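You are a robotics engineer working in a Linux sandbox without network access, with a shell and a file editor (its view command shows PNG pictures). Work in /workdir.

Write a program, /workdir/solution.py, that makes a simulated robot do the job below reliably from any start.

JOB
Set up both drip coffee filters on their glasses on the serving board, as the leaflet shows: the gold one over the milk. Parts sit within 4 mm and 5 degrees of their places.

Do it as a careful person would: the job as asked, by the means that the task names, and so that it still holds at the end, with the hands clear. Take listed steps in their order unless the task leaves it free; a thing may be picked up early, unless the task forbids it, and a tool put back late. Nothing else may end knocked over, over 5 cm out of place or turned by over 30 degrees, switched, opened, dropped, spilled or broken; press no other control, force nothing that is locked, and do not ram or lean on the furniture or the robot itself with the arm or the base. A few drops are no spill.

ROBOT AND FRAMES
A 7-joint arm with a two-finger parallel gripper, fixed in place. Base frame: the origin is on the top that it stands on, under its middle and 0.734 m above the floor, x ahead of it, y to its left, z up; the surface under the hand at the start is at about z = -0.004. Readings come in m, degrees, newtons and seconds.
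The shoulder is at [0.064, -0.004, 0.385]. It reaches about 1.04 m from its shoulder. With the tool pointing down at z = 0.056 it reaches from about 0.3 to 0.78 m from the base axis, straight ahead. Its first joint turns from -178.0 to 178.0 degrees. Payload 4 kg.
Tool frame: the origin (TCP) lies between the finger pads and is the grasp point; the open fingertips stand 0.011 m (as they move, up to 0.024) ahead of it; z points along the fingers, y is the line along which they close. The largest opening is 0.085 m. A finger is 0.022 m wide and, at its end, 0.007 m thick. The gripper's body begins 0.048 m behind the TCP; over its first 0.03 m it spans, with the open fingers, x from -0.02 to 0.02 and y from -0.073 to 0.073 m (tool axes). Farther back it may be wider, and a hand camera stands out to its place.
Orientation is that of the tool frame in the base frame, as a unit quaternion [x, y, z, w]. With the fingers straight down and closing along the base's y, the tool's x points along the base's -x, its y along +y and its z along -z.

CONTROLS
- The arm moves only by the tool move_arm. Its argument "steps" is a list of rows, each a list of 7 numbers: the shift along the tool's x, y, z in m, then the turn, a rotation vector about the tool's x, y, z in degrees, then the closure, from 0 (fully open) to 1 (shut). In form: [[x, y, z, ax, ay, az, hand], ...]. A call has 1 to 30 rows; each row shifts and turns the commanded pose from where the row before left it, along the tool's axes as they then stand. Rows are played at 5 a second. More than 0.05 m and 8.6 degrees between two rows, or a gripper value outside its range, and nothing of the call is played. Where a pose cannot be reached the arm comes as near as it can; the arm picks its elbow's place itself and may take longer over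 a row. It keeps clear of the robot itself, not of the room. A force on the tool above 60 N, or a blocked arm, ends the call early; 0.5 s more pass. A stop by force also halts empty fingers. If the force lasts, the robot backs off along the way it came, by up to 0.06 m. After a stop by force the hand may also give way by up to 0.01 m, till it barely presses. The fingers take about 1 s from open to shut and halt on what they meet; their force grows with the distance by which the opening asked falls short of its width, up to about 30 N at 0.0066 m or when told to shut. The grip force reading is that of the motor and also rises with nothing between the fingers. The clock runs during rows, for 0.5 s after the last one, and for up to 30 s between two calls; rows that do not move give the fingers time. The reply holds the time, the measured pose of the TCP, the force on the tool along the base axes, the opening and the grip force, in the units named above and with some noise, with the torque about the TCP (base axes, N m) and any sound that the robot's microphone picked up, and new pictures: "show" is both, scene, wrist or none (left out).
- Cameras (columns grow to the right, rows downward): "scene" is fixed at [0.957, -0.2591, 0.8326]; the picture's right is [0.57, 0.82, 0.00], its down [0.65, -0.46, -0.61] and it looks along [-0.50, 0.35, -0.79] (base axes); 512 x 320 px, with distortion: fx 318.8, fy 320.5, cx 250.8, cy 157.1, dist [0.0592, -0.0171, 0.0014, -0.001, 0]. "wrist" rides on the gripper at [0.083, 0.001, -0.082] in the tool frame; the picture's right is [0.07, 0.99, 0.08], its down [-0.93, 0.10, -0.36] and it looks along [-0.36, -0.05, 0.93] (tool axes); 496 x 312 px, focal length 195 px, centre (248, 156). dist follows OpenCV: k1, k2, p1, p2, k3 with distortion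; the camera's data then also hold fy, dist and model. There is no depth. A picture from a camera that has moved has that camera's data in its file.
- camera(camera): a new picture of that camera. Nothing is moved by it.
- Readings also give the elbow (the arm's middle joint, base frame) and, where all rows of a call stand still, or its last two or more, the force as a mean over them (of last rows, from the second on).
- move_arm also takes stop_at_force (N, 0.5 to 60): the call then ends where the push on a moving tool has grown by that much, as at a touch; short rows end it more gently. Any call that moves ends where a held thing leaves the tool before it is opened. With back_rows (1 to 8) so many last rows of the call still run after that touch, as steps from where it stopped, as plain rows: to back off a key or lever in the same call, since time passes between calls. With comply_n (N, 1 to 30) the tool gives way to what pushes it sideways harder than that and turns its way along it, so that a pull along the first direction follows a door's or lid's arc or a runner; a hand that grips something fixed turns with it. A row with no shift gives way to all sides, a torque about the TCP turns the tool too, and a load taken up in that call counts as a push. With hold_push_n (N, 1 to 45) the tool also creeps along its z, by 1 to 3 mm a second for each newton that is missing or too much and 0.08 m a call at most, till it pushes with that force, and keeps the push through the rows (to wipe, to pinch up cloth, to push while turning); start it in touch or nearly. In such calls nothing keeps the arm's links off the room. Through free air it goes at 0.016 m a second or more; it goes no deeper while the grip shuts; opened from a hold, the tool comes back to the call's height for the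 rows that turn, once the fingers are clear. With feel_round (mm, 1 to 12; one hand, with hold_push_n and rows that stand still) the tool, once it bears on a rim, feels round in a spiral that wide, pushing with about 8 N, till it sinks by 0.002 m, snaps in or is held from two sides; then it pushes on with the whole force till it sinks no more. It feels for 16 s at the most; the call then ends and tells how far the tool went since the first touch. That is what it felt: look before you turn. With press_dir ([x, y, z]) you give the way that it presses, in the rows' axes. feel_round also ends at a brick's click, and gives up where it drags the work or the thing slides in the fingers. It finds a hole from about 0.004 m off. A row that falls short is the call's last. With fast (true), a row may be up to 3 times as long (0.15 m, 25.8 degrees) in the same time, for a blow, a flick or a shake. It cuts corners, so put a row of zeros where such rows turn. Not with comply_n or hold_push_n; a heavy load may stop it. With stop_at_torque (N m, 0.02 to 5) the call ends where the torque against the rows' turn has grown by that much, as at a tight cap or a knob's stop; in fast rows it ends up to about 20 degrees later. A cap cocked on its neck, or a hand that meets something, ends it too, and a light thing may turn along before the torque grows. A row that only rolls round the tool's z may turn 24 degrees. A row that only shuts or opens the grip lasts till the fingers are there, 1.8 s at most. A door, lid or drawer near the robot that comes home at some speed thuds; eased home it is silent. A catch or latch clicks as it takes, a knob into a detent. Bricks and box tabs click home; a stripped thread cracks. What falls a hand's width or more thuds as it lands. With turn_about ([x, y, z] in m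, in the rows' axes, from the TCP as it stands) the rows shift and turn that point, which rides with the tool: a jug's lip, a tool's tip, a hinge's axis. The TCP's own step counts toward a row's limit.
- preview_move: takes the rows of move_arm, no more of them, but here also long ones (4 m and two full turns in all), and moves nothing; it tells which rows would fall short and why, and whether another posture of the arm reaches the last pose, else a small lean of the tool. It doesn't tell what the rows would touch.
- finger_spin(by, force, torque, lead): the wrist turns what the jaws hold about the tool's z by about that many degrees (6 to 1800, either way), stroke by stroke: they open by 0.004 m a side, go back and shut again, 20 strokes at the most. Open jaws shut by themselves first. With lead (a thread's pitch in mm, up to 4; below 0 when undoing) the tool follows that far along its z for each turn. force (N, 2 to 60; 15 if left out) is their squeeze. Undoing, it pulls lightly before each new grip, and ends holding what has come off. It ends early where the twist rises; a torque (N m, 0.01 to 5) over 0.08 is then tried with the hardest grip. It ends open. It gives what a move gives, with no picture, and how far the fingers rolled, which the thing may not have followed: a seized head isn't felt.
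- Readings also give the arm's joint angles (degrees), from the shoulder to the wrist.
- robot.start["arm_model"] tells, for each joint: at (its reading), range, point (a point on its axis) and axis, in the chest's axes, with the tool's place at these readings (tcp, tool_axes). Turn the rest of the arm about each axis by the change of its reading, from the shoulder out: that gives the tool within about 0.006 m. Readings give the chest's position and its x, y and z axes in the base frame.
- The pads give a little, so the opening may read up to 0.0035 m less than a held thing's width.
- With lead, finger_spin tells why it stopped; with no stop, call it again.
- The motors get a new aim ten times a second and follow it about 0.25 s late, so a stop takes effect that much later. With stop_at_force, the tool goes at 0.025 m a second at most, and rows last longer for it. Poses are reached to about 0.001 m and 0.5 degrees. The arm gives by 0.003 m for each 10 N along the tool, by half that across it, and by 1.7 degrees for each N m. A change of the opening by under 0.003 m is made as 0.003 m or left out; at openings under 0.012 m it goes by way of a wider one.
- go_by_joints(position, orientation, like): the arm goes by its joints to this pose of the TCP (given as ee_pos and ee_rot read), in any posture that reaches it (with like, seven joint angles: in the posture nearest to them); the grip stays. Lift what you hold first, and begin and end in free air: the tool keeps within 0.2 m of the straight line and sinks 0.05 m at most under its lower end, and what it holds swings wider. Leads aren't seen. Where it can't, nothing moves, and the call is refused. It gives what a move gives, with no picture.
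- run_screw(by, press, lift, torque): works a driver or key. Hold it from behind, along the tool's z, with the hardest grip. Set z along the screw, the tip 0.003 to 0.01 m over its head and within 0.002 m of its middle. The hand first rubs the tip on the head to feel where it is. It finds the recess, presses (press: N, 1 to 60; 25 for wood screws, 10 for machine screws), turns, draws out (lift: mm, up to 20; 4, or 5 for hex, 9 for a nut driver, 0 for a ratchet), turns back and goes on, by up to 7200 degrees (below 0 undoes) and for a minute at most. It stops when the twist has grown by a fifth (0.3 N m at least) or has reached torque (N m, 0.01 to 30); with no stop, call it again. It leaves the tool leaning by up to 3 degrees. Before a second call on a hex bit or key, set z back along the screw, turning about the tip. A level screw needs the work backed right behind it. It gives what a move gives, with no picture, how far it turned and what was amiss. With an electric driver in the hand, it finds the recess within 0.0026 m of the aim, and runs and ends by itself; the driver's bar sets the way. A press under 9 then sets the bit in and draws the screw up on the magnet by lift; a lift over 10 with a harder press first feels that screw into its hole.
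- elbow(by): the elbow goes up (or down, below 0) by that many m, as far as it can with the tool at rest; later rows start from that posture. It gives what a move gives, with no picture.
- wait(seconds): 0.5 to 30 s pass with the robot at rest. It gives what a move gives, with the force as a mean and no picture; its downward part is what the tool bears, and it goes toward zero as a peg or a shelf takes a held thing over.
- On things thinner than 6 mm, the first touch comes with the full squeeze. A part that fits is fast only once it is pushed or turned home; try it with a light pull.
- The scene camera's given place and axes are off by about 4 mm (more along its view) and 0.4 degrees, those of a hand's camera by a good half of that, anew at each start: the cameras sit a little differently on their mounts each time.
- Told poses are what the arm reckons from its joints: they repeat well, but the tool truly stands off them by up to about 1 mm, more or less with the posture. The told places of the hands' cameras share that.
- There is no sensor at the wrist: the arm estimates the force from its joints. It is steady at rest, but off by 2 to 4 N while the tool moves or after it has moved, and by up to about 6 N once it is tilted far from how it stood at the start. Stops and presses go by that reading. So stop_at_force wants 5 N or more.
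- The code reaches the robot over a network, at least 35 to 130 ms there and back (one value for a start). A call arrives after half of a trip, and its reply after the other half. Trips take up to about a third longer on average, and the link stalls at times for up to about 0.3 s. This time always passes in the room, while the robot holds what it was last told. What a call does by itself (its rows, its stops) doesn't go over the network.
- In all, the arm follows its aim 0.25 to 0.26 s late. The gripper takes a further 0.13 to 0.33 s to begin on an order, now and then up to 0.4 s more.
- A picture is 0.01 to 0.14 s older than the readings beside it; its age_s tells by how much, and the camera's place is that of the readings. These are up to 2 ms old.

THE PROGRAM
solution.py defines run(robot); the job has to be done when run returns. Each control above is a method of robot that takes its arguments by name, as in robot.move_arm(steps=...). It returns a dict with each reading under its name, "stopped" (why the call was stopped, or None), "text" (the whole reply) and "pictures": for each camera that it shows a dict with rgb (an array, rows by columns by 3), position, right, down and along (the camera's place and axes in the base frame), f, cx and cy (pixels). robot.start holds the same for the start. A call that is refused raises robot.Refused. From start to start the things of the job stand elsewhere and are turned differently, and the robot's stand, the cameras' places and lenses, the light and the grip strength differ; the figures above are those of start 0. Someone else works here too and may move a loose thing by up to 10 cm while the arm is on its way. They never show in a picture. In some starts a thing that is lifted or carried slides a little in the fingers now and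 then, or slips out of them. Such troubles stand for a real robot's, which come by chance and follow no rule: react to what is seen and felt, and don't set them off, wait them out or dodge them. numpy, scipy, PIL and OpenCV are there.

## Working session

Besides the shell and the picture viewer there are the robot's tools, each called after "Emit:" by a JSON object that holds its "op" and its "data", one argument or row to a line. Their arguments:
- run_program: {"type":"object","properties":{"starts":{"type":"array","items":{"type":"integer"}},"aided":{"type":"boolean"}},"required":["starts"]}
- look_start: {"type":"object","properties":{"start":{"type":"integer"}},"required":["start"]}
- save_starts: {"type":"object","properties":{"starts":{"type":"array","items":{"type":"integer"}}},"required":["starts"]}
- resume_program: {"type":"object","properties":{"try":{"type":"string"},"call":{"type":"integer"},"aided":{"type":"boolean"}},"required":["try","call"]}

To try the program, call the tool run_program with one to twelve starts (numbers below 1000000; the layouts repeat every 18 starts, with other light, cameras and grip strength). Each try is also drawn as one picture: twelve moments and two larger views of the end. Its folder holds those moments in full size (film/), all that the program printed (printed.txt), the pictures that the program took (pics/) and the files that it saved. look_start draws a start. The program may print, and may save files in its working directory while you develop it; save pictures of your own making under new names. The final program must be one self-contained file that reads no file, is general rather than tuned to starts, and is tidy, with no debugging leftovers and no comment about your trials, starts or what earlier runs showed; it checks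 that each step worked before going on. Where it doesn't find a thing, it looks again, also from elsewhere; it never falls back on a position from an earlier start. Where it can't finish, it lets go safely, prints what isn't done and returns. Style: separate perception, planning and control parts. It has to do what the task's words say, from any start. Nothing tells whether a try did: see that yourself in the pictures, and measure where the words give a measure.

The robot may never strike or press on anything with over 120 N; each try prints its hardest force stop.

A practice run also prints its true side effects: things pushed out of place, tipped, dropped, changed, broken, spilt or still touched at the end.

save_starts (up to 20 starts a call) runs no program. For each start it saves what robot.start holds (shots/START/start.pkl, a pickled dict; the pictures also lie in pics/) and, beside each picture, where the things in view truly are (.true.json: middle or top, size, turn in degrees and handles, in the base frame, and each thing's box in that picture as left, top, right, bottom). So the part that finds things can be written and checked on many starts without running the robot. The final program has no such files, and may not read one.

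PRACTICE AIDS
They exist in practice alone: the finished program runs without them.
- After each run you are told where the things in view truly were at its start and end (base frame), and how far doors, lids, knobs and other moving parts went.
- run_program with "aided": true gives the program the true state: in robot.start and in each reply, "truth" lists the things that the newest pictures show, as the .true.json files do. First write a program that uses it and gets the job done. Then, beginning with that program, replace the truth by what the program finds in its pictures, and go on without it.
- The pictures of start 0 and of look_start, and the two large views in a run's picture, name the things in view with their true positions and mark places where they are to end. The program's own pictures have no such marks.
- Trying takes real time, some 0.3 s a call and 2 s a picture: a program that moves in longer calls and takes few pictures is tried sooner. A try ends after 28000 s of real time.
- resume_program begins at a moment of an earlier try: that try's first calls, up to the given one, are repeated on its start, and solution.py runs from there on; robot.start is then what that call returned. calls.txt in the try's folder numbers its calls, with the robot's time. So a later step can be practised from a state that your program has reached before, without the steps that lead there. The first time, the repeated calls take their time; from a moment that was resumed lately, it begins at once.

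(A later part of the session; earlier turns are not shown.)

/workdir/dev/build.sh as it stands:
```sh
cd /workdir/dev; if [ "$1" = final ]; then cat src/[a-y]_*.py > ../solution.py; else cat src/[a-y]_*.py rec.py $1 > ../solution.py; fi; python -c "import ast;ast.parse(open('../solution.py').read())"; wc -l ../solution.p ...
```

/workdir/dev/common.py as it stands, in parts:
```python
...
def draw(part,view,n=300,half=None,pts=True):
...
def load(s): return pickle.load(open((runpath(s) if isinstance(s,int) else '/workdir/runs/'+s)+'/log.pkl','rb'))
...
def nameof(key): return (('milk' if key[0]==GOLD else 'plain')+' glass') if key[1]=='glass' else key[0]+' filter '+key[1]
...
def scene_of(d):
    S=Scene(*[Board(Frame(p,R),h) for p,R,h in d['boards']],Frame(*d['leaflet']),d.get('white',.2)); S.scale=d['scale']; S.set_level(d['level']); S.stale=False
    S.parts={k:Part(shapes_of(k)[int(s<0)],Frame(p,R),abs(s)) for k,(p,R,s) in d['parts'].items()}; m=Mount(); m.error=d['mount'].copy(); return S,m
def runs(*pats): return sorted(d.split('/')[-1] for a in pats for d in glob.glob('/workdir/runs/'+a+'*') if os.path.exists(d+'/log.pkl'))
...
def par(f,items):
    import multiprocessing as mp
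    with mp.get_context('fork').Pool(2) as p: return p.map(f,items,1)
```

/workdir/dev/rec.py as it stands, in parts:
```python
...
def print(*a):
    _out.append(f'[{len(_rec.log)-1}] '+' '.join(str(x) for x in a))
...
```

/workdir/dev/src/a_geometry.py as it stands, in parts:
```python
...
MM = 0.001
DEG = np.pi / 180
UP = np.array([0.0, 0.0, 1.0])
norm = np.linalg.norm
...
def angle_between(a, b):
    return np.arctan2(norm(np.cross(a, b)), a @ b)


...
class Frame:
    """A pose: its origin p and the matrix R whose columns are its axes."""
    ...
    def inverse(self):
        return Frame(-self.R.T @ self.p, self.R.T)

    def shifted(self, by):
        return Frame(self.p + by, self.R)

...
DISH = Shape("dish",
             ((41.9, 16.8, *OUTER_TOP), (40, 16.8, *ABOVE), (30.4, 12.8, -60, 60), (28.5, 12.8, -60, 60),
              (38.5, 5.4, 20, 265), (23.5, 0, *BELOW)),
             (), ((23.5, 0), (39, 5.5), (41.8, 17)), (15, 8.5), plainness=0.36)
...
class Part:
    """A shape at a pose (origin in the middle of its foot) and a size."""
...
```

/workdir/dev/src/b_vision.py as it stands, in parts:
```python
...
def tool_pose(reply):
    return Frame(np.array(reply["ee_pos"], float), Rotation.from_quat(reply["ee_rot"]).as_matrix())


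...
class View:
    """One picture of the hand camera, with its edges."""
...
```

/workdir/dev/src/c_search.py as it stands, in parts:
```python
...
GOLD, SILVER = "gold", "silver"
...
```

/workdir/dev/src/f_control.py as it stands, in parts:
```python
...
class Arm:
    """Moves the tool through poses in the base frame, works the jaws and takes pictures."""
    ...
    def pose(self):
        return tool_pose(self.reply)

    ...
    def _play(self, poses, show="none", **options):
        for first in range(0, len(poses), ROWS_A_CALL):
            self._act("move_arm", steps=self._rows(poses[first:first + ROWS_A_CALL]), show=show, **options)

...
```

Emit:
{"op": "run_program", "data": {
  "starts": [60094,11098,39,57,75,83,46,47,77,44],
  "aided": true
}}

```text
start 60094: the program ran to its end; ended at 854 s after 404 calls; force stops 0; side effects: none; picture: runs/031_start60094/film.png
truly, at the start (base frame, m): milk glass middle [0.515, 0.188, 0.047], turned -3.0 degrees; gold filter dish middle [0.251, 0.067, 0.014], turned 98.0 degrees; gold filter chamber middle [0.642, 0.178, 0.034], turned -96.0 degrees; gold filter press middle [0.325, 0.026, 0.02], turned 30.0 degrees; gold filter lid middle [0.712, 0.129, 0.019], turned 32.0 degrees; plain glass middle [0.428, 0.165, 0.047], turned -83.0 degrees; silver filter dish middle [0.729, -0.079, 0.01], turned -120.0 degrees; silver filter chamber middle [0.349, 0.165, 0.034], turned -85.0 degrees; silver filter press middle [0.585, -0.078, 0.014], turned 179.0 degrees; silver filter lid middle [0.279, 0.215, 0.019], turned -135.0 degrees; leaflet middle [0.569, 0.353, 0.127], turned -6.0 degrees; coffee work board middle [0.488, 0.082, 0.0], turned -5.0 degrees; serving board middle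 [0.485, 0.043, 0.014], turned -5.0 degrees
truly, at the end (base frame, m): milk glass middle [0.428, 0.047, 0.056], turned -4.0 degrees; gold filter dish middle [0.428, 0.047, 0.1], turned 97.0 degrees; gold filter chamber middle [0.428, 0.047, 0.128], turned -96.0 degrees; gold filter lid middle [0.427, 0.047, 0.165], turned 33.0 degrees; silver filter dish middle [0.541, 0.037, 0.1], turned -119.0 degrees; silver filter chamber middle [0.541, 0.037, 0.128], turned -85.0 degrees; silver filter lid middle [0.54, 0.037, 0.165], turned -145.0 degrees; serving board middle [0.485, 0.043, 0.014], turned -5.0 degrees; coffee work board middle [0.488, 0.082, 0.0], turned -5.0 degrees; leaflet middle [0.569, 0.353, 0.127], turned -6.0 degrees
[92]   LOST silver glass close_in 0.95
[92] silver glass: something is not where it should be
[131]   found silver glass  0 0 2.61
[142] silver glass: it slipped out of the fingers
[182]   found silver glass  0 9 3.32
[404] Both filters are set up on their glasses.
[404] cpu 148

start 11098: the program ran to its end; ended at 666 s after 321 calls; force stops 0; side effects: none; picture: runs/031_start11098/film.png
truly, at the start (base frame, m): milk glass middle [0.515, 0.188, 0.047], turned -3.0 degrees; gold filter dish middle [0.251, 0.067, 0.014], turned 98.0 degrees; gold filter chamber middle [0.642, 0.178, 0.034], turned -96.0 degrees; gold filter press middle [0.325, 0.026, 0.02], turned 30.0 degrees; gold filter lid middle [0.712, 0.129, 0.019], turned 32.0 degrees; plain glass middle [0.428, 0.165, 0.047], turned -83.0 degrees; silver filter dish middle [0.729, -0.079, 0.01], turned -120.0 degrees; silver filter chamber middle [0.349, 0.165, 0.034], turned -85.0 degrees; silver filter press middle [0.587, -0.082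, 0.009], turned -178.0 degrees; silver filter lid middle [0.279, 0.215, 0.019], turned -135.0 degrees; leaflet middle [0.569, 0.353, 0.127], turned -6.0 degrees; coffee work board middle [0.488, 0.082, 0.0], turned -5.0 degrees; serving board middle [0.485, 0.043, 0.014], turned -5.0 degrees
truly, at the end (base frame, m): milk glass middle [0.428, 0.045, 0.056], turned -4.0 degrees; gold filter dish middle [0.428, 0.046, 0.1], turned 101.0 degrees; gold filter chamber middle [0.428, 0.047, 0.128], turned -96.0 degrees; gold filter lid middle [0.428, 0.047, 0.165], turned 32.0 degrees; plain glass middle [0.542, 0.037, 0.056], turned -83.0 degrees; silver filter dish middle [0.542, 0.037, 0.1], turned -119.0 degrees; silver filter chamber middle [0.542, 0.037, 0.128], turned -85.0 degrees; silver filter lid middle [0.542, 0.037, 0.165], turned -145.0 degrees; serving board middle [0.485, 0.042, 0.014], turned -5.0 degrees; coffee work board middle [0.488, 0.082, 0.0], turned -5.0 degrees; leaflet middle [0.569, 0.353, 0.127], turned -6.0 degrees
[45]   update missing/weak/moved [] [('gold glass', 1.4)] []
[321] Both filters are set up on their glasses.
[321] cpu 76

start 39: the program ran to its end; ended at 762 s after 378 calls; force stops 0; side effects: none; picture: runs/031_start39/film.png
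truly, at the start (base frame, m): milk glass middle [0.273, 0.361, 0.053], turned 136.0 degrees; gold filter dish middle [0.18, 0.166, 0.018], turned 61.0 degrees; gold filter chamber middle [0.371, 0.309, 0.039], turned -31.0 degrees; gold filter press middle [0.261, 0.178, 0.025], turned -39.0 degrees; gold filter lid middle [0.172, 0.339, 0.024], turned -132.0 degrees; plain glass middle [0.524, 0.363, 0.053], turned -28.0 degrees; silver filter dish middle [0.681, 0.14, 0.016], turned -174.0 degrees; silver filter chamber middle [0.442, 0.374, 0.039], turned 27.0 degrees; silver filter press middle [0.563, 0.228, 0.025], turned -56.0 degrees; silver filter lid middle [0.626, 0.339, 0.024], turned -9.0 degrees; leaflet middle [0.425, 0.525, 0.13], turned 2.0 degrees; coffee work board middle [0.407, 0.249, 0.003], turned 5.0 degrees; serving board middle [0.41, 0.211, 0.019], turned 5.0 degrees
truly, at the end (base frame, m): milk glass middle [0.35, 0.205, 0.063], turned 136.0 degrees; gold filter dish middle [0.35, 0.204, 0.11], turned 82.0 degrees; gold filter chamber middle [0.349, 0.205, 0.14], turned -32.0 degrees; gold filter lid middle [0.349, 0.205, 0.178], turned -143.0 degrees; plain glass middle [0.47, 0.216, 0.063], turned -27.0 degrees; silver filter dish middle [0.471, 0.215, 0.11], turned -165.0 degrees; silver filter chamber middle [0.47, 0.215, 0.14], turned 22.0 degrees; silver filter lid middle [0.47, 0.216, 0.178], turned -6.0 degrees; serving board middle [0.41, 0.211, 0.019], turned 5.0 degrees; coffee work board middle [0.407, 0.249, 0.003], turned 5.0 degrees; leaflet middle [0.425, 0.525, 0.13], turned 2.0 degrees
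[149] silver dish: it slipped out of the fingers
[188]   found silver dish  18 -5 2.0
[378] Both filters are set up on their glasses.
[378] cpu 115

start 57: the program ran to its end; ended at 963 s after 480 calls; force stops 0; side effects: none; picture: runs/031_start57/film.png
truly, at the start (base frame, m): milk glass middle [0.273, 0.361, 0.053], turned 136.0 degrees; gold filter dish middle [0.18, 0.166, 0.018], turned 61.0 degrees; gold filter chamber middle [0.371, 0.309, 0.039], turned -31.0 degrees; gold filter press middle [0.261, 0.178, 0.025], turned -39.0 degrees; gold filter lid middle [0.172, 0.339, 0.024], turned -132.0 degrees; plain glass middle [0.524, 0.363, 0.053], turned -28.0 degrees; silver filter dish middle [0.681, 0.14, 0.016], turned -174.0 degrees; silver filter chamber middle [0.442, 0.374, 0.039], turned 27.0 degrees; silver filter press middle [0.563, 0.228, 0.025], turned -56.0 degrees; silver filter lid middle [0.626, 0.339, 0.024], turned -9.0 degrees; leaflet middle [0.425, 0.525, 0.13], turned 2.0 degrees; coffee work board middle [0.407, 0.249, 0.003], turned 5.0 degrees; serving board middle [0.41, 0.211, 0.019], turned 5.0 degrees
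truly, at the end (base frame, m): milk glass middle [0.35, 0.204, 0.063], turned 137.0 degrees; gold filter dish middle [0.351, 0.203, 0.11], turned 82.0 degrees; gold filter chamber middle [0.35, 0.205, 0.14], turned -31.0 degrees; gold filter lid middle [0.35, 0.205, 0.178], turned -142.0 degrees; plain glass middle [0.469, 0.217, 0.063], turned -29.0 degrees; silver filter dish middle [0.469, 0.218, 0.11], turned -116.0 degrees; silver filter chamber middle [0.47, 0.217, 0.14], turned 26.0 degrees; silver filter lid middle [0.47, 0.216, 0.178], turned -9.0 degrees; serving board middle [0.41, 0.211, 0.019], turned 5.0 degrees; coffee work board middle [0.407, 0.249, 0.003], turned 5.0 degrees; leaflet middle [0.425, 0.525, 0.13], turned 2.0 degrees
[88]   LOST silver glass close_in 0.7
[88] silver glass: something is not where it should be
[127]   found silver glass  0 0 2.79
[193] silver dish: it slipped out of the fingers
[233]   found silver dish  15 -6 2.0
[250] silver dish: the jaws didn't shut on it
[290]   update missing/weak/moved [] [] [('silver dish', 11)]
[480] Both filters are set up on their glasses.
[480] cpu 178

start 75: the program ran to its end; ended at 633 s after 324 calls; force stops 0; side effects: none; picture: runs/031_start75/film.png
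truly, at the start (base frame, m): milk glass middle [0.272, 0.362, 0.053], turned 136.0 degrees; gold filter dish middle [0.18, 0.167, 0.018], turned 61.0 degrees; gold filter chamber middle [0.371, 0.309, 0.039], turned -31.0 degrees; gold filter press middle [0.261, 0.178, 0.025], turned -39.0 degrees; gold filter lid middle [0.172, 0.339, 0.024], turned -132.0 degrees; plain glass middle [0.524, 0.363, 0.053], turned -28.0 degrees; silver filter dish middle [0.681, 0.14, 0.016], turned -174.0 degrees; silver filter chamber middle [0.442, 0.374, 0.039], turned 27.0 degrees; silver filter press middle [0.563, 0.228, 0.025], turned -56.0 degrees; silver filter lid middle [0.626, 0.34, 0.024], turned -9.0 degrees; leaflet middle [0.425, 0.525, 0.13], turned 2.0 degrees; coffee work board middle [0.406, 0.249, 0.003], turned 5.0 degrees; serving board middle [0.41, 0.211, 0.019], turned 5.0 degrees
truly, at the end (base frame, m): milk glass middle [0.35, 0.205, 0.063], turned 136.0 degrees; gold filter dish middle [0.35, 0.205, 0.11], turned 81.0 degrees; gold filter chamber middle [0.35, 0.205, 0.14], turned -35.0 degrees; gold filter lid middle [0.35, 0.205, 0.178], turned -142.0 degrees; plain glass middle [0.47, 0.214, 0.063], turned -28.0 degrees; silver filter dish middle [0.47, 0.214, 0.11], turned -174.0 degrees; silver filter chamber middle [0.47, 0.215, 0.14], turned 27.0 degrees; silver filter lid middle [0.47, 0.215, 0.178], turned -8.0 degrees; serving board middle [0.41, 0.211, 0.019], turned 5.0 degrees; coffee work board middle [0.406, 0.249, 0.003], turned 5.0 degrees; leaflet middle [0.425, 0.525, 0.13], turned 2.0 degrees
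[46]   update missing/weak/moved [] [('gold glass', 1.33)] []
[59]   update missing/weak/moved [] [('gold glass', 1.38)] []
[324] Both filters are set up on their glasses.
[324] cpu 83

start 83: the program ran to its end; ended at 665 s after 328 calls; force stops 0; side effects: none; picture: runs/031_start83/film.png
truly, at the start (base frame, m): milk glass middle [0.493, 0.286, 0.051], turned -12.0 degrees; gold filter dish middle [0.238, 0.051, 0.01], turned 154.0 degrees; gold filter chamber middle [0.371, 0.308, 0.038], turned -38.0 degrees; gold filter press middle [0.274, 0.168, 0.024], turned -121.0 degrees; gold filter lid middle [0.656, 0.274, 0.024], turned -15.0 degrees; plain glass middle [0.276, 0.27, 0.051], turned -156.0 degrees; silver filter dish middle [0.689, 0.096, 0.015], turned -63.0 degrees; silver filter chamber middle [0.564, 0.303, 0.038], turned 106.0 degrees; silver filter press middle [0.697, 0.181, 0.024], turned -160.0 degrees; silver filter lid middle [0.212, 0.323, 0.024], turned 111.0 degrees; leaflet middle [0.41, 0.487, 0.132], turned 4.0 degrees
truly, at the end (base frame, m): milk glass middle [0.384, 0.173, 0.059], turned -12.0 degrees; gold filter dish middle [0.384, 0.174, 0.102], turned 115.0 degrees; gold filter chamber middle [0.385, 0.174, 0.129], turned -38.0 degrees; gold filter lid middle [0.384, 0.173, 0.165], turned -15.0 degrees; plain glass middle [0.495, 0.182, 0.059], turned -156.0 degrees; silver filter dish middle [0.495, 0.181, 0.102], turned -64.0 degrees; silver filter chamber middle [0.495, 0.18, 0.129], turned 106.0 degrees; silver filter lid middle [0.494, 0.18, 0.165], turned 101.0 degrees; serving board middle [0.439, 0.177, 0.019], turned 4.0 degrees; coffee work board middle [0.437, 0.215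, 0.005], turned 4.0 degrees; leaflet middle [0.41, 0.487, 0.132], turned 4.0 degrees
[328] Both filters are set up on their glasses.
[328] cpu 76

start 46: the program ran to its end; ended at 644 s after 326 calls; force stops 0; side effects: none; picture: runs/031_start46/film.png
truly, at the start (base frame, m): milk glass middle [0.515, 0.188, 0.047], turned -3.0 degrees; gold filter dish middle [0.251, 0.067, 0.014], turned 98.0 degrees; gold filter chamber middle [0.642, 0.178, 0.034], turned -96.0 degrees; gold filter press middle [0.325, 0.026, 0.02], turned 30.0 degrees; gold filter lid middle [0.712, 0.129, 0.019], turned 32.0 degrees; plain glass middle [0.428, 0.165, 0.047], turned -83.0 degrees; silver filter dish middle [0.729, -0.079, 0.01], turned -120.0 degrees; silver filter chamber middle [0.349, 0.165, 0.034], turned -85.0 degrees; silver filter press middle [0.585, -0.079, 0.009], turned -179.0 degrees; silver filter lid middle [0.279, 0.215, 0.019], turned -135.0 degrees
truly, at the end (base frame, m): milk glass middle [0.428, 0.048, 0.056], turned -5.0 degrees; gold filter dish middle [0.428, 0.048, 0.1], turned 98.0 degrees; gold filter chamber middle [0.427, 0.049, 0.128], turned -96.0 degrees; gold filter lid middle [0.427, 0.049, 0.165], turned 33.0 degrees; plain glass middle [0.541, 0.037, 0.056], turned -83.0 degrees; silver filter dish middle [0.541, 0.036, 0.1], turned -116.0 degrees; silver filter chamber middle [0.541, 0.037, 0.128], turned -85.0 degrees; silver filter lid middle [0.541, 0.037, 0.165], turned -147.0 degrees; serving board middle [0.485, 0.043, 0.014], turned -5.0 degrees; coffee work board middle [0.488, 0.082, 0.0], turned -5.0 degrees; leaflet middle [0.569, 0.353, 0.127], turned -6.0 degrees
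[326] Both filters are set up on their glasses.
[326] cpu 78

start 47: the program ran to its end; ended at 746 s after 373 calls; force stops 0; side effects: none; picture: runs/031_start47/film.png
truly, at the start (base frame, m): milk glass middle [0.493, 0.286, 0.051], turned -12.0 degrees; gold filter dish middle [0.239, 0.05, 0.01], turned 154.0 degrees; gold filter chamber middle [0.371, 0.308, 0.038], turned -38.0 degrees; gold filter press middle [0.274, 0.168, 0.024], turned -121.0 degrees; gold filter lid middle [0.656, 0.274, 0.024], turned -15.0 degrees; plain glass middle [0.276, 0.27, 0.051], turned -156.0 degrees; silver filter dish middle [0.689, 0.096, 0.015], turned -63.0 degrees; silver filter chamber middle [0.564, 0.303, 0.038], turned 106.0 degrees; silver filter press middle [0.697, 0.181, 0.024], turned -160.0 degrees; silver filter lid middle [0.212, 0.323, 0.024], turned 111.0 degrees; leaflet middle [0.41, 0.487, 0.132], turned 4.0 degrees; coffee work board middle [0.437, 0.215, 0.005], turned 4.0 degrees; serving board middle [0.439, 0.177, 0.019], turned 4.0 degrees
truly, at the end (base frame, m): milk glass middle [0.383, 0.173, 0.059], turned -12.0 degrees; gold filter dish middle [0.383, 0.174, 0.102], turned 124.0 degrees; gold filter chamber middle [0.384, 0.173, 0.13], turned -38.0 degrees; gold filter lid middle [0.384, 0.173, 0.165], turned -14.0 degrees; silver filter dish middle [0.495, 0.179, 0.102], turned -65.0 degrees; silver filter chamber middle [0.495, 0.18, 0.13], turned 106.0 degrees; silver filter lid middle [0.495, 0.18, 0.165], turned 101.0 degrees; serving board middle [0.439, 0.177, 0.019], turned 4.0 degrees; coffee work board middle [0.437, 0.215, 0.005], turned 4.0 degrees; leaflet middle [0.41, 0.487, 0.132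], turned 4.0 degrees
[62]   LOST gold glass close_in 0.46
[62] gold glass: something is not where it should be
[102]   found gold glass  0 0 2.14
[373] Both filters are set up on their glasses.
[373] cpu 118

start 77: the program ran to its end; ended at 619 s after 314 calls; force stops 0; side effects: none; picture: runs/031_start77/film.png
truly, at the start (base frame, m): milk glass middle [0.505, 0.145, 0.046], turned 38.0 degrees; gold filter dish middle [0.758, 0.176, 0.013], turned -67.0 degrees; gold filter chamber middle [0.426, 0.12, 0.032], turned -162.0 degrees; gold filter press middle [0.473, -0.1, 0.019], turned 126.0 degrees; gold filter lid middle [0.301, -0.003, 0.018], turned -174.0 degrees; plain glass middle [0.588, 0.206, 0.046], turned -17.0 degrees; silver filter dish middle [0.401, -0.134, 0.013], turned 132.0 degrees; silver filter chamber middle [0.366, 0.034, 0.032], turned -98.0 degrees; silver filter press middle [0.741, 0.045, 0.007], turned -138.0 degrees; silver filter lid middle [0.663, 0.291, 0.018], turned -106.0 degrees; leaflet middle [0.345, 0.262, 0.125], turned 46.0 degrees; coffee work board middle [0.536, 0.066, -0.002], turned 43.0 degrees; serving board middle [0.563, 0.038, 0.013], turned 43.0 degrees
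truly, at the end (base frame, m): milk glass middle [0.522, -0.001, 0.055], turned 38.0 degrees; gold filter dish middle [0.522, -0.001, 0.099], turned -68.0 degrees; gold filter chamber middle [0.523, -0.001, 0.127], turned -160.0 degrees; gold filter lid middle [0.522, -0.001, 0.163], turned -176.0 degrees; plain glass middle [0.604, 0.078, 0.055], turned -17.0 degrees; silver filter dish middle [0.604, 0.078, 0.099], turned -178.0 degrees; silver filter chamber middle [0.604, 0.077, 0.127], turned -97.0 degrees; silver filter lid middle [0.604, 0.077, 0.163], turned -111.0 degrees; serving board middle [0.563, 0.038, 0.013], turned 43.0 degrees; coffee work board middle [0.536, 0.066, -0.002], turned 43.0 degrees; leaflet middle [0.345, 0.262, 0.125], turned 46.0 degrees
[314] Both filters are set up on their glasses.
[314] cpu 77

start 44: the program ran to its end; ended at 872 s after 453 calls; force stops 0; side effects: none; picture: runs/031_start44/film.png
truly, at the start (base frame, m): milk glass middle [0.205, 0.386, 0.051], turned 177.0 degrees; gold filter dish middle [0.359, 0.687, 0.017], turned -40.0 degrees; gold filter chamber middle [0.187, 0.559, 0.037], turned 81.0 degrees; gold filter press middle [0.139, 0.164, 0.019], turned -28.0 degrees; gold filter lid middle [0.227, 0.683, 0.023], turned -98.0 degrees; plain glass middle [0.214, 0.305, 0.051], turned 143.0 degrees; silver filter dish middle [0.346, 0.232, 0.017], turned -141.0 degrees; silver filter chamber middle [0.216, 0.489, 0.037], turned 144.0 degrees; silver filter press middle [0.423, 0.605, 0.018], turned -145.0 degrees; silver filter lid middle [0.235, 0.231, 0.023], turned 99.0 degrees; leaflet middle [0.004, 0.454, 0.13], turned 87.0 degrees
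truly, at the end (base frame, m): milk glass middle [0.316, 0.387, 0.06], turned 176.0 degrees; gold filter dish middle [0.316, 0.386, 0.104], turned -40.0 degrees; gold filter chamber middle [0.317, 0.386, 0.132], turned 81.0 degrees; gold filter lid middle [0.318, 0.386, 0.169], turned -99.0 degrees; plain glass middle [0.316, 0.501, 0.06], turned 143.0 degrees; silver filter dish middle [0.316, 0.5, 0.104], turned -116.0 degrees; silver filter chamber middle [0.316, 0.5, 0.132], turned 144.0 degrees; silver filter lid middle [0.316, 0.5, 0.169], turned 93.0 degrees; serving board middle [0.317, 0.443, 0.018], turned 91.0 degrees; coffee work board middle [0.278, 0.443, 0.003], turned 91.0 degrees; leaflet middle [0.004, 0.454, 0.13], turned 87.0 degrees
[50]   update missing/weak/moved [] [('gold press', 1.4)] []
[63]   update missing/weak/moved [] [('gold press', 1.44)] []
[118]   doubt silver press -0.06
[118] gold dish: something is not where it should be
[158]   update missing/weak/moved [] [('gold press', 1.44)] [('silver press', 76)]
[269]   meas gold press close_in [-3.2  0.9  0. ] tilt 20.4 24.1 1.26
[295]   meas gold press inspect [ 3.2  5.6 -7. ] tilt 24.0 0.0 1.97
[383] silver lid: it slipped out of the fingers
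[423]   found silver lid  0 0 2.13
[453] Both filters are set up on their glasses.
[453] cpu 128
```

```bash
cd /workdir/dev && cat > t14.py <<'E'
# true dish centre in the tool frame through each grasp: after the descent, after shutting, after the lift
from common import *
def one(d):
    L=load(d); o=[]
    for i,(n,k,r) in enumerate(L):
        tag=r.get('tag') or ''
        if tag.startswith('advance/take ') and 'dish' in tag and k.get('stop_at_force'):
            key=tuple(tag.split()[1:]); e=r['snap']['parts'][key]; e=Part(DISH,Frame(*e[:2]),abs(e[2]))
            if e.tilt<10*DEG: continue
            s=f"{d[:3]}_{d[9:]} {i} tilt{e.tilt/DEG:.0f} slant{angle_between(tool_pose(r).axis,-UP)/DEG:.0f} {'STOP' if r['stopped'] else ''}"
            for n2,k2,r2 in L[i:i+3]:
                t=[t for t in r2.get('truth',[]) if t['name']==nameof(key)]
                if t:
                    c=tool_pose(r2).inverse()(np.array(t[0]['centre']))*1000
                    s+=f" | {c[0]:.0f},{abs(c[1])/e.scale:.0f},{c[2]:.0f}/{t[0]['tilt']:.0f} w{r2['gripper_width']*1000:.1f} f{norm(r2['ft_force']):.0f}"
            o.append(s+(' ASIDE' if 'set_aside' in (L[i+5][2].get('tag') or '') else ''))
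    return o
for o in par(one,runs(*sys.argv[1:])):
    for l in o: print(l)
E
timeout 500 python t14.py 031; python - <<'E'
import sys; sys.path.insert(0,'/workdir/dev')
from common import *
T=[]
for d,rng in (('031_start39',range(130,150)),('031_start57',range(236,250))):
    L=load(d)
    for i in rng:
        if L[i][1].get('show')=='wrist' and 'silver dish' in L[i][2]['tag']:
            S,m=scene_of(L[i+1][2]['snap']); T.append(draw(S.parts[SILVER,'dish'],View(L[i][2],m),n=320,half=.085,pts=False))
T=T[:6]; T+=[0*T[0]]*(-len(T)%3)
cv2.imwrite('/workdir/my/lean.png',np.vstack([np.hstack(T[i:i+3]) for i in range(0,len(T),3)])[...,::-1])
E
```

```text
031_11098 146 tilt20 slant4  | 0,37,37/13 w13.1 f2 | 0,36,37/13 w4.5 f1 | 0,36,37/13 w4.5 f2
031_39 147 tilt23 slant2  | -1,40,40/20 w13.7 f3 | -0,36,38/17 w3.6 f3 | -2,44,68/18 w0.0 f0
031_39 202 tilt18 slant4  | -1,37,37/10 w13.7 f2 | 0,37,37/12 w4.0 f2 | -0,36,37/13 w4.0 f1
031_46 149 tilt20 slant3  | -0,38,38/16 w13.6 f1 | -0,37,36/12 w4.4 f2 | 0,37,36/12 w4.4 f1
031_47 199 tilt20 slant3  | 1,39,38/17 w12.9 f2 | 0,36,36/12 w3.2 f2 | 0,36,36/12 w3.2 f3
031_57 191 tilt22 slant2  | -0,40,41/19 w13.3 f1 | 1,36,40/16 w3.1 f1 | -3,50,70/15 w0.0 f2
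031_57 247 tilt14 slant7  | 1,39,41/6 w13.3 f1 | -2,39,40/1 w0.0 f1 | -2,45,42/5 w12.7 f1
031_60094 222 tilt20 slant3  | -1,37,37/12 w13.2 f2 | 0,37,37/12 w4.4 f3 | 0,37,36/12 w4.4 f2
031_75 148 tilt23 slant2  | -1,39,41/20 w12.9 f1 | -1,36,39/17 w3.6 f1 | -1,36,38/17 w3.6 f3
031_83 154 tilt20 slant4  | 0,38,35/14 w12.9 f3 | 1,38,35/12 w3.4 f3 | 1,38,34/12 w3.4 f1
```

View /workdir/my/lean.png

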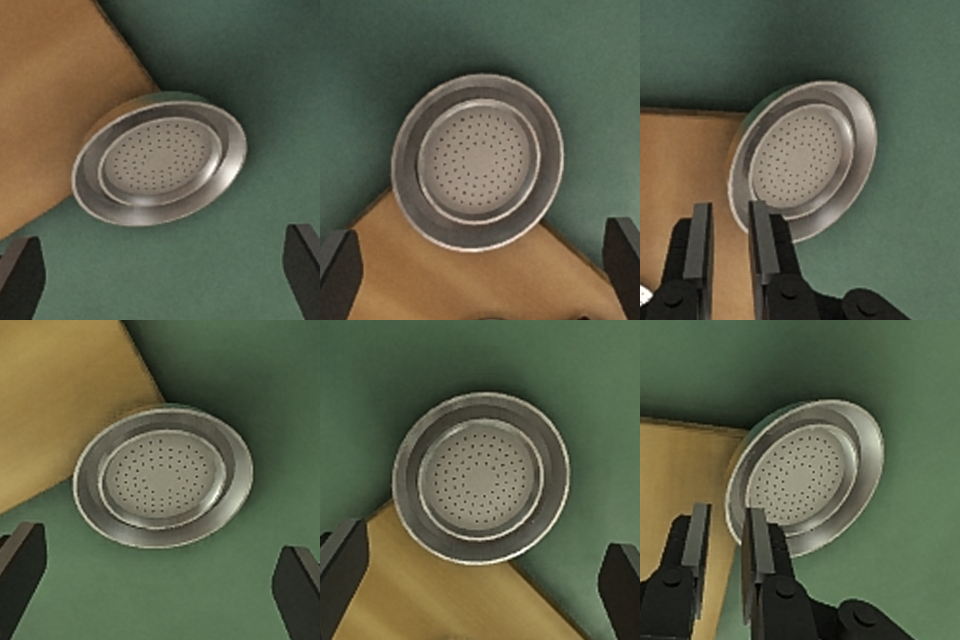

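```bash
cd /workdir/dev && cat > probe.py <<'E'

def run(robot):
    arm=Arm(robot); arm.opening=0; start=arm.pose; o=[]
    def say():
        r=arm.reply; t=[t for t in r.get('truth',[]) if t['name']=='silver filter dish']
        if t:
            c=tool_pose(r).inverse()(np.array(t[0]['centre']))*1000
            o.append(f"h{(arm.pose.p-start.p)[2]*1000:.0f} {c[0]:.0f},{abs(c[1]):.0f},{c[2]:.0f}/{t[0]['tilt']:.0f} w{r['gripper_width']*1000:.1f} F{r['grasp_force']:.0f}")
    say()
    try:
        for h in (1,2,4,6,9,13,18,25,25,25):
            arm._play([start.shifted(h*MM*UP)]); say()
    except Trouble as t: say(); o.append(str(t))
    _b.print(' | '.join(o))
E
sh build.sh probe.py
```

```text
1777 ../solution.py
```

Emit:
{"op": "resume_program", "data": {
  "try": "031_start39",
  "call": 148,
  "aided": true
}}

```text
start 39: the program crashed; ended at 324 s after 0 calls; force stops 0; side effects: phin dish silver is still touched; picture: runs/032_start39/film.png
truly, at the start (base frame, m): milk glass middle [0.273, 0.361, 0.053], turned 136.0 degrees; gold filter dish middle [0.18, 0.166, 0.018], turned 61.0 degrees; gold filter chamber middle [0.371, 0.309, 0.039], turned -31.0 degrees; gold filter press middle [0.261, 0.178, 0.025], turned -39.0 degrees; gold filter lid middle [0.172, 0.339, 0.024], turned -132.0 degrees; plain glass middle [0.524, 0.363, 0.053], turned -28.0 degrees; silver filter dish middle [0.681, 0.14, 0.016], turned -174.0 degrees; silver filter chamber middle [0.442, 0.374, 0.039], turned 27.0 degrees; silver filter press middle [0.563, 0.228, 0.025], turned -56.0 degrees; silver filter lid middle [0.626, 0.339, 0.024], turned -9.0 degrees; leaflet middle [0.425, 0.525, 0.13], turned 2.0 degrees; coffee work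 board middle [0.407, 0.249, 0.003], turned 5.0 degrees; serving board middle [0.41, 0.211, 0.019], turned 5.0 degrees
truly, at the end (base frame, m): milk glass middle [0.35, 0.205, 0.063], turned 136.0 degrees; gold filter dish middle [0.35, 0.204, 0.11], turned 82.0 degrees; gold filter chamber middle [0.371, 0.309, 0.039], turned -31.0 degrees; gold filter press middle [0.261, 0.178, 0.025], turned -39.0 degrees; gold filter lid middle [0.172, 0.339, 0.024], turned -132.0 degrees; plain glass middle [0.47, 0.216, 0.063], turned -27.0 degrees; silver filter dish middle [0.681, 0.138, 0.016], turned -173.0 degrees; silver filter chamber middle [0.442, 0.374, 0.039], turned 27.0 degrees; silver filter press middle [0.563, 0.228, 0.025], turned -56.0 degrees; silver filter lid middle [0.626, 0.339, 0.024], turned -9.0 degrees; yellow t-shirt middle [0.895, 0.307, 0.033], its own corners (two of the hem, then the upper outer ends) [[0.974, 0.319, 0.003], [0.903, 0.304, 0.003], [0.838, 0.401, 0.002], [0.957, 0.235, 0.002]], the middle of its top edge [0.81, 0.323, 0.006], 21% lying open; blue washing tray middle [0.898, 0.317, 0.023], turned 95.0 degrees; serving board middle [0.41, 0.211, 0.019], turned 5.0 degrees; coffee work board middle [0.407, 0.249, 0.003], turned 5.0 degrees; leaflet middle [0.425, 0.525, 0.13], turned 2.0 degrees
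Traceback (most recent call last):
  File "solution.py", line 1766, in run
    arm=Arm(robot); arm.opening=0; start=arm.pose; o=[]
  File "solution.py", line 1309, in __init__
    self.lens = self.pose.inverse()(robot.start["pictures"]["wrist"]["position"])
                                    ~~~~~~~~~~~~~~~~~~~~~~~^^^^^^^^^
KeyError: 'wrist'
```

Emit:
{"op": "resume_program", "data": {
  "try": "031_start57",
  "call": 192,
  "aided": true
}}

```text
start 57: the program crashed; ended at 407 s after 0 calls; force stops 0; side effects: phin dish silver is still touched; picture: runs/033_start57/film.png
truly, at the start (base frame, m): milk glass middle [0.273, 0.361, 0.053], turned 136.0 degrees; gold filter dish middle [0.18, 0.166, 0.018], turned 61.0 degrees; gold filter chamber middle [0.371, 0.309, 0.039], turned -31.0 degrees; gold filter press middle [0.261, 0.178, 0.025], turned -39.0 degrees; gold filter lid middle [0.172, 0.339, 0.024], turned -132.0 degrees; plain glass middle [0.524, 0.363, 0.053], turned -28.0 degrees; silver filter dish middle [0.681, 0.14, 0.016], turned -174.0 degrees; silver filter chamber middle [0.442, 0.374, 0.039], turned 27.0 degrees; silver filter press middle [0.563, 0.228, 0.025], turned -56.0 degrees; silver filter lid middle [0.626, 0.339, 0.024], turned -9.0 degrees; leaflet middle [0.425, 0.525, 0.13], turned 2.0 degrees; coffee work board middle [0.407, 0.249, 0.003], turned 5.0 degrees; serving board middle [0.41, 0.211, 0.019], turned 5.0 degrees
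truly, at the end (base frame, m): milk glass middle [0.35, 0.204, 0.063], turned 137.0 degrees; gold filter dish middle [0.35, 0.204, 0.11], turned 82.0 degrees; gold filter chamber middle [0.371, 0.309, 0.039], turned -31.0 degrees; gold filter press middle [0.261, 0.178, 0.025], turned -39.0 degrees; gold filter lid middle [0.172, 0.339, 0.024], turned -132.0 degrees; plain glass middle [0.469, 0.217, 0.063], turned -29.0 degrees; silver filter dish middle [0.682, 0.137, 0.016], turned -173.0 degrees; silver filter chamber middle [0.442, 0.374, 0.039], turned 27.0 degrees; silver filter press middle [0.563, 0.228, 0.025], turned -56.0 degrees; silver filter lid middle [0.626, 0.339, 0.024], turned -9.0 degrees; yellow t-shirt middle [0.895, 0.307, 0.033], its own corners (two of the hem, then the upper outer ends) [[0.974, 0.319, 0.003], [0.903, 0.304, 0.003], [0.838, 0.401, 0.002], [0.957, 0.235, 0.002]], the middle of its top edge [0.81, 0.323, 0.006], 21% lying open; blue washing tray middle [0.898, 0.317, 0.023], turned 95.0 degrees; serving board middle [0.41, 0.211, 0.019], turned 5.0 degrees; coffee work board middle [0.407, 0.249, 0.003], turned 5.0 degrees; leaflet middle [0.425, 0.525, 0.13], turned 2.0 degrees
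Traceback (most recent call last):
  File "solution.py", line 1766, in run
    arm=Arm(robot); arm.opening=0; start=arm.pose; o=[]
  File "solution.py", line 1309, in __init__
    self.lens = self.pose.inverse()(robot.start["pictures"]["wrist"]["position"])
                                    ~~~~~~~~~~~~~~~~~~~~~~~^^^^^^^^^
KeyError: 'wrist'
```

```bash
cd /workdir/dev && sed -i "s/    arm=Arm(robot); arm.opening=0/    robot.start.update({k:v for k,v in robot.camera(camera='wrist').items() if k in('pictures','truth')}); arm=Arm(robot); arm.opening=0/" probe.py && sh build.sh probe.py
```

```text
1777 ../solution.py
```

Emit:
{"op": "resume_program", "data": {
  "try": "031_start39",
  "call": 148,
  "aided": true
}}

```text
start 39: the program ran to its end; ended at 331 s after 10 calls; force stops 0; side effects: none; picture: runs/034_start39/film.png
truly, at the start (base frame, m): milk glass middle [0.273, 0.361, 0.053], turned 136.0 degrees; gold filter dish middle [0.18, 0.166, 0.018], turned 61.0 degrees; gold filter chamber middle [0.371, 0.309, 0.039], turned -31.0 degrees; gold filter press middle [0.261, 0.178, 0.025], turned -39.0 degrees; gold filter lid middle [0.172, 0.339, 0.024], turned -132.0 degrees; plain glass middle [0.524, 0.363, 0.053], turned -28.0 degrees; silver filter dish middle [0.681, 0.14, 0.016], turned -174.0 degrees; silver filter chamber middle [0.442, 0.374, 0.039], turned 27.0 degrees; silver filter press middle [0.563, 0.228, 0.025], turned -56.0 degrees; silver filter lid middle [0.626, 0.339, 0.024], turned -9.0 degrees; leaflet middle [0.425, 0.525, 0.13], turned 2.0 degrees; coffee work board middle [0.407, 0.249, 0.003], turned 5.0 degrees; serving board middle [0.41, 0.211, 0.019], turned 5.0 degrees
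truly, at the end (base frame, m): milk glass middle [0.35, 0.205, 0.063], turned 136.0 degrees; gold filter dish middle [0.35, 0.204, 0.11], turned 82.0 degrees; gold filter chamber middle [0.371, 0.309, 0.039], turned -31.0 degrees; gold filter press middle [0.261, 0.178, 0.025], turned -39.0 degrees; gold filter lid middle [0.172, 0.339, 0.024], turned -132.0 degrees; plain glass middle [0.47, 0.216, 0.063], turned -27.0 degrees; silver filter dish middle [0.681, 0.117, 0.009], turned -172.0 degrees; silver filter chamber middle [0.442, 0.374, 0.039], turned 27.0 degrees; silver filter press middle [0.563, 0.228, 0.025], turned -56.0 degrees; silver filter lid middle [0.626, 0.339, 0.024], turned -9.0 degrees; yellow t-shirt middle [0.895, 0.307, 0.033], its own corners (two of the hem, then the upper outer ends) [[0.974, 0.319, 0.003], [0.903, 0.304, 0.003], [0.838, 0.401, 0.002], [0.957, 0.235, 0.002]], the middle of its top edge [0.81, 0.323, 0.006], 21% lying open; blue washing tray middle [0.898, 0.317, 0.023], turned 95.0 degrees; serving board middle [0.41, 0.211, 0.019], turned 5.0 degrees; coffee work board middle [0.407, 0.249, 0.003], turned 5.0 degrees; leaflet middle [0.425, 0.525, 0.13], turned 2.0 degrees
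h0 -0,39,38/17 w3.6 F52 | h1 -1,39,38/17 w3.2 F52 | h2 -0,39,38/17 w3.2 F52 | h4 -1,39,38/17 w3.2 F52 | h6 -1,40,38/17 w3.2 F52 | h9 -0,39,38/17 w3.2 F51 | h14 0,40,38/17 w3.2 F52 | h17 -1,40,38/17 w3.2 F52 | h25 -3,51,64/16 w0.0 F1 | h24 -5,61,69/6 w0.0 F40 | it slipped out of the fingers
```

Emit:
{"op": "resume_program", "data": {
  "try": "031_start57",
  "call": 192,
  "aided": true
}}

```text
start 57: the program ran to its end; ended at 415 s after 11 calls; force stops 0; side effects: phin dish silver is still touched; picture: runs/035_start57/film.png
truly, at the start (base frame, m): milk glass middle [0.273, 0.361, 0.053], turned 136.0 degrees; gold filter dish middle [0.18, 0.166, 0.018], turned 61.0 degrees; gold filter chamber middle [0.371, 0.309, 0.039], turned -31.0 degrees; gold filter press middle [0.261, 0.178, 0.025], turned -39.0 degrees; gold filter lid middle [0.172, 0.339, 0.024], turned -132.0 degrees; plain glass middle [0.524, 0.363, 0.053], turned -28.0 degrees; silver filter dish middle [0.681, 0.14, 0.016], turned -174.0 degrees; silver filter chamber middle [0.442, 0.374, 0.039], turned 27.0 degrees; silver filter press middle [0.563, 0.228, 0.025], turned -56.0 degrees; silver filter lid middle [0.626, 0.339, 0.024], turned -9.0 degrees; leaflet middle [0.425, 0.525, 0.13], turned 2.0 degrees; coffee work board middle [0.407, 0.249, 0.003], turned 5.0 degrees; serving board middle [0.41, 0.211, 0.019], turned 5.0 degrees
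truly, at the end (base frame, m): milk glass middle [0.35, 0.204, 0.063], turned 137.0 degrees; gold filter dish middle [0.35, 0.204, 0.11], turned 82.0 degrees; gold filter chamber middle [0.371, 0.309, 0.039], turned -31.0 degrees; gold filter press middle [0.261, 0.178, 0.025], turned -39.0 degrees; gold filter lid middle [0.172, 0.339, 0.024], turned -132.0 degrees; plain glass middle [0.469, 0.217, 0.063], turned -29.0 degrees; silver filter dish middle [0.682, 0.137, 0.042], turned -173.0 degrees; silver filter chamber middle [0.442, 0.374, 0.039], turned 27.0 degrees; silver filter press middle [0.563, 0.228, 0.025], turned -56.0 degrees; silver filter lid middle [0.626, 0.339, 0.024], turned -9.0 degrees; yellow t-shirt middle [0.895, 0.307, 0.033], its own corners (two of the hem, then the upper outer ends) [[0.974, 0.319, 0.003], [0.903, 0.304, 0.003], [0.838, 0.401, 0.002], [0.957, 0.235, 0.002]], the middle of its top edge [0.81, 0.323, 0.006], 21% lying open; blue washing tray middle [0.898, 0.317, 0.023], turned 95.0 degrees; serving board middle [0.41, 0.211, 0.019], turned 5.0 degrees; coffee work board middle [0.407, 0.249, 0.003], turned 5.0 degrees; leaflet middle [0.425, 0.525, 0.13], turned 2.0 degrees
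h0 1,39,40/16 w3.1 F79 | h1 1,39,40/16 w3.1 F79 | h2 1,39,39/16 w3.1 F80 | h4 1,39,40/16 w3.1 F79 | h6 0,39,40/16 w3.1 F79 | h9 0,39,40/16 w3.1 F79 | h14 -0,39,39/16 w3.1 F80 | h17 -0,39,39/16 w3.1 F79 | h25 -0,39,40/16 w3.1 F80 | h25 0,39,40/15 w3.1 F79 | h25 1,39,39/15 w3.1 F79
```

```bash
cd /workdir/dev && sh build.sh final && grep -nE "truth|pickle|open\(|imwrite|TODO|debug" ../solution.py; awk 'length>120' ../solution.py | wc -l; md5sum ../solution.py; cp ../solution.py old/final_036.py; sed -n '/    def take(self/,/    def put(self/p' src/g_job.py
```

```text
1702 ../solution.py
0
a55336563218de86dd3052f74cd0a8c8  ../solution.py
    def take(self, key):
        arm, (grasp, lifted) = self.arm, self.close_in(key)
        part, over = self.scene.parts[key], arm.pose
        part, grasp = part.moved(part.pose.shifted(sag_of(part))), grasp.shifted(sag_of(part))
        reached = arm.feel(grasp, 0.025, 8) or norm(arm.pose.p - grasp.p) < 3 * MM + norm(sag_of(part))
        if reached:
            arm.jaws(0)
        if not reached or abs(arm.width - part.size(GRIPS[part.shape].width)) > 3 * MM:
            self.planner.failed_grasps.append(grasp)
            arm.jaws(opening_for(part))
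            arm.move(over)
            raise Trouble("the jaws didn't shut on it" if reached else "the fingers met something on the way down")
        del self.scene.parts[key]
        self.held_key, self.held = key, as_held(part, arm.pose)
        arm.move(lifted, 0.06)
        self.scene.review([self.check_hold()])

    def check_hold(self):
        """Measures how the held part sits in the fingers, and returns the view of what lies around it."""
        view = self.arm.look()
        part = measure_held(self.carried, view)
        if self.arm.width < 0.4 * part.size(GRIPS[part.shape].width):
            raise Dropped("it is no longer in the fingers")
        self.held = part.moved(view.tool.inverse() @ part.pose)
        return view.without([part])

    def hold_will_do(self):
        """Whether the part can be fitted as it is held. One that is barely held is taken anew, but only once."""
        if barely_held(self.held) and self.held_key not in self.retaken:
            self.retaken.add(self.held_key)
            return False
        return lean_in_hand(self.held) < GRIPS[self.held.shape].fitting_lean * DEG

    def put(self, place, entry):
```

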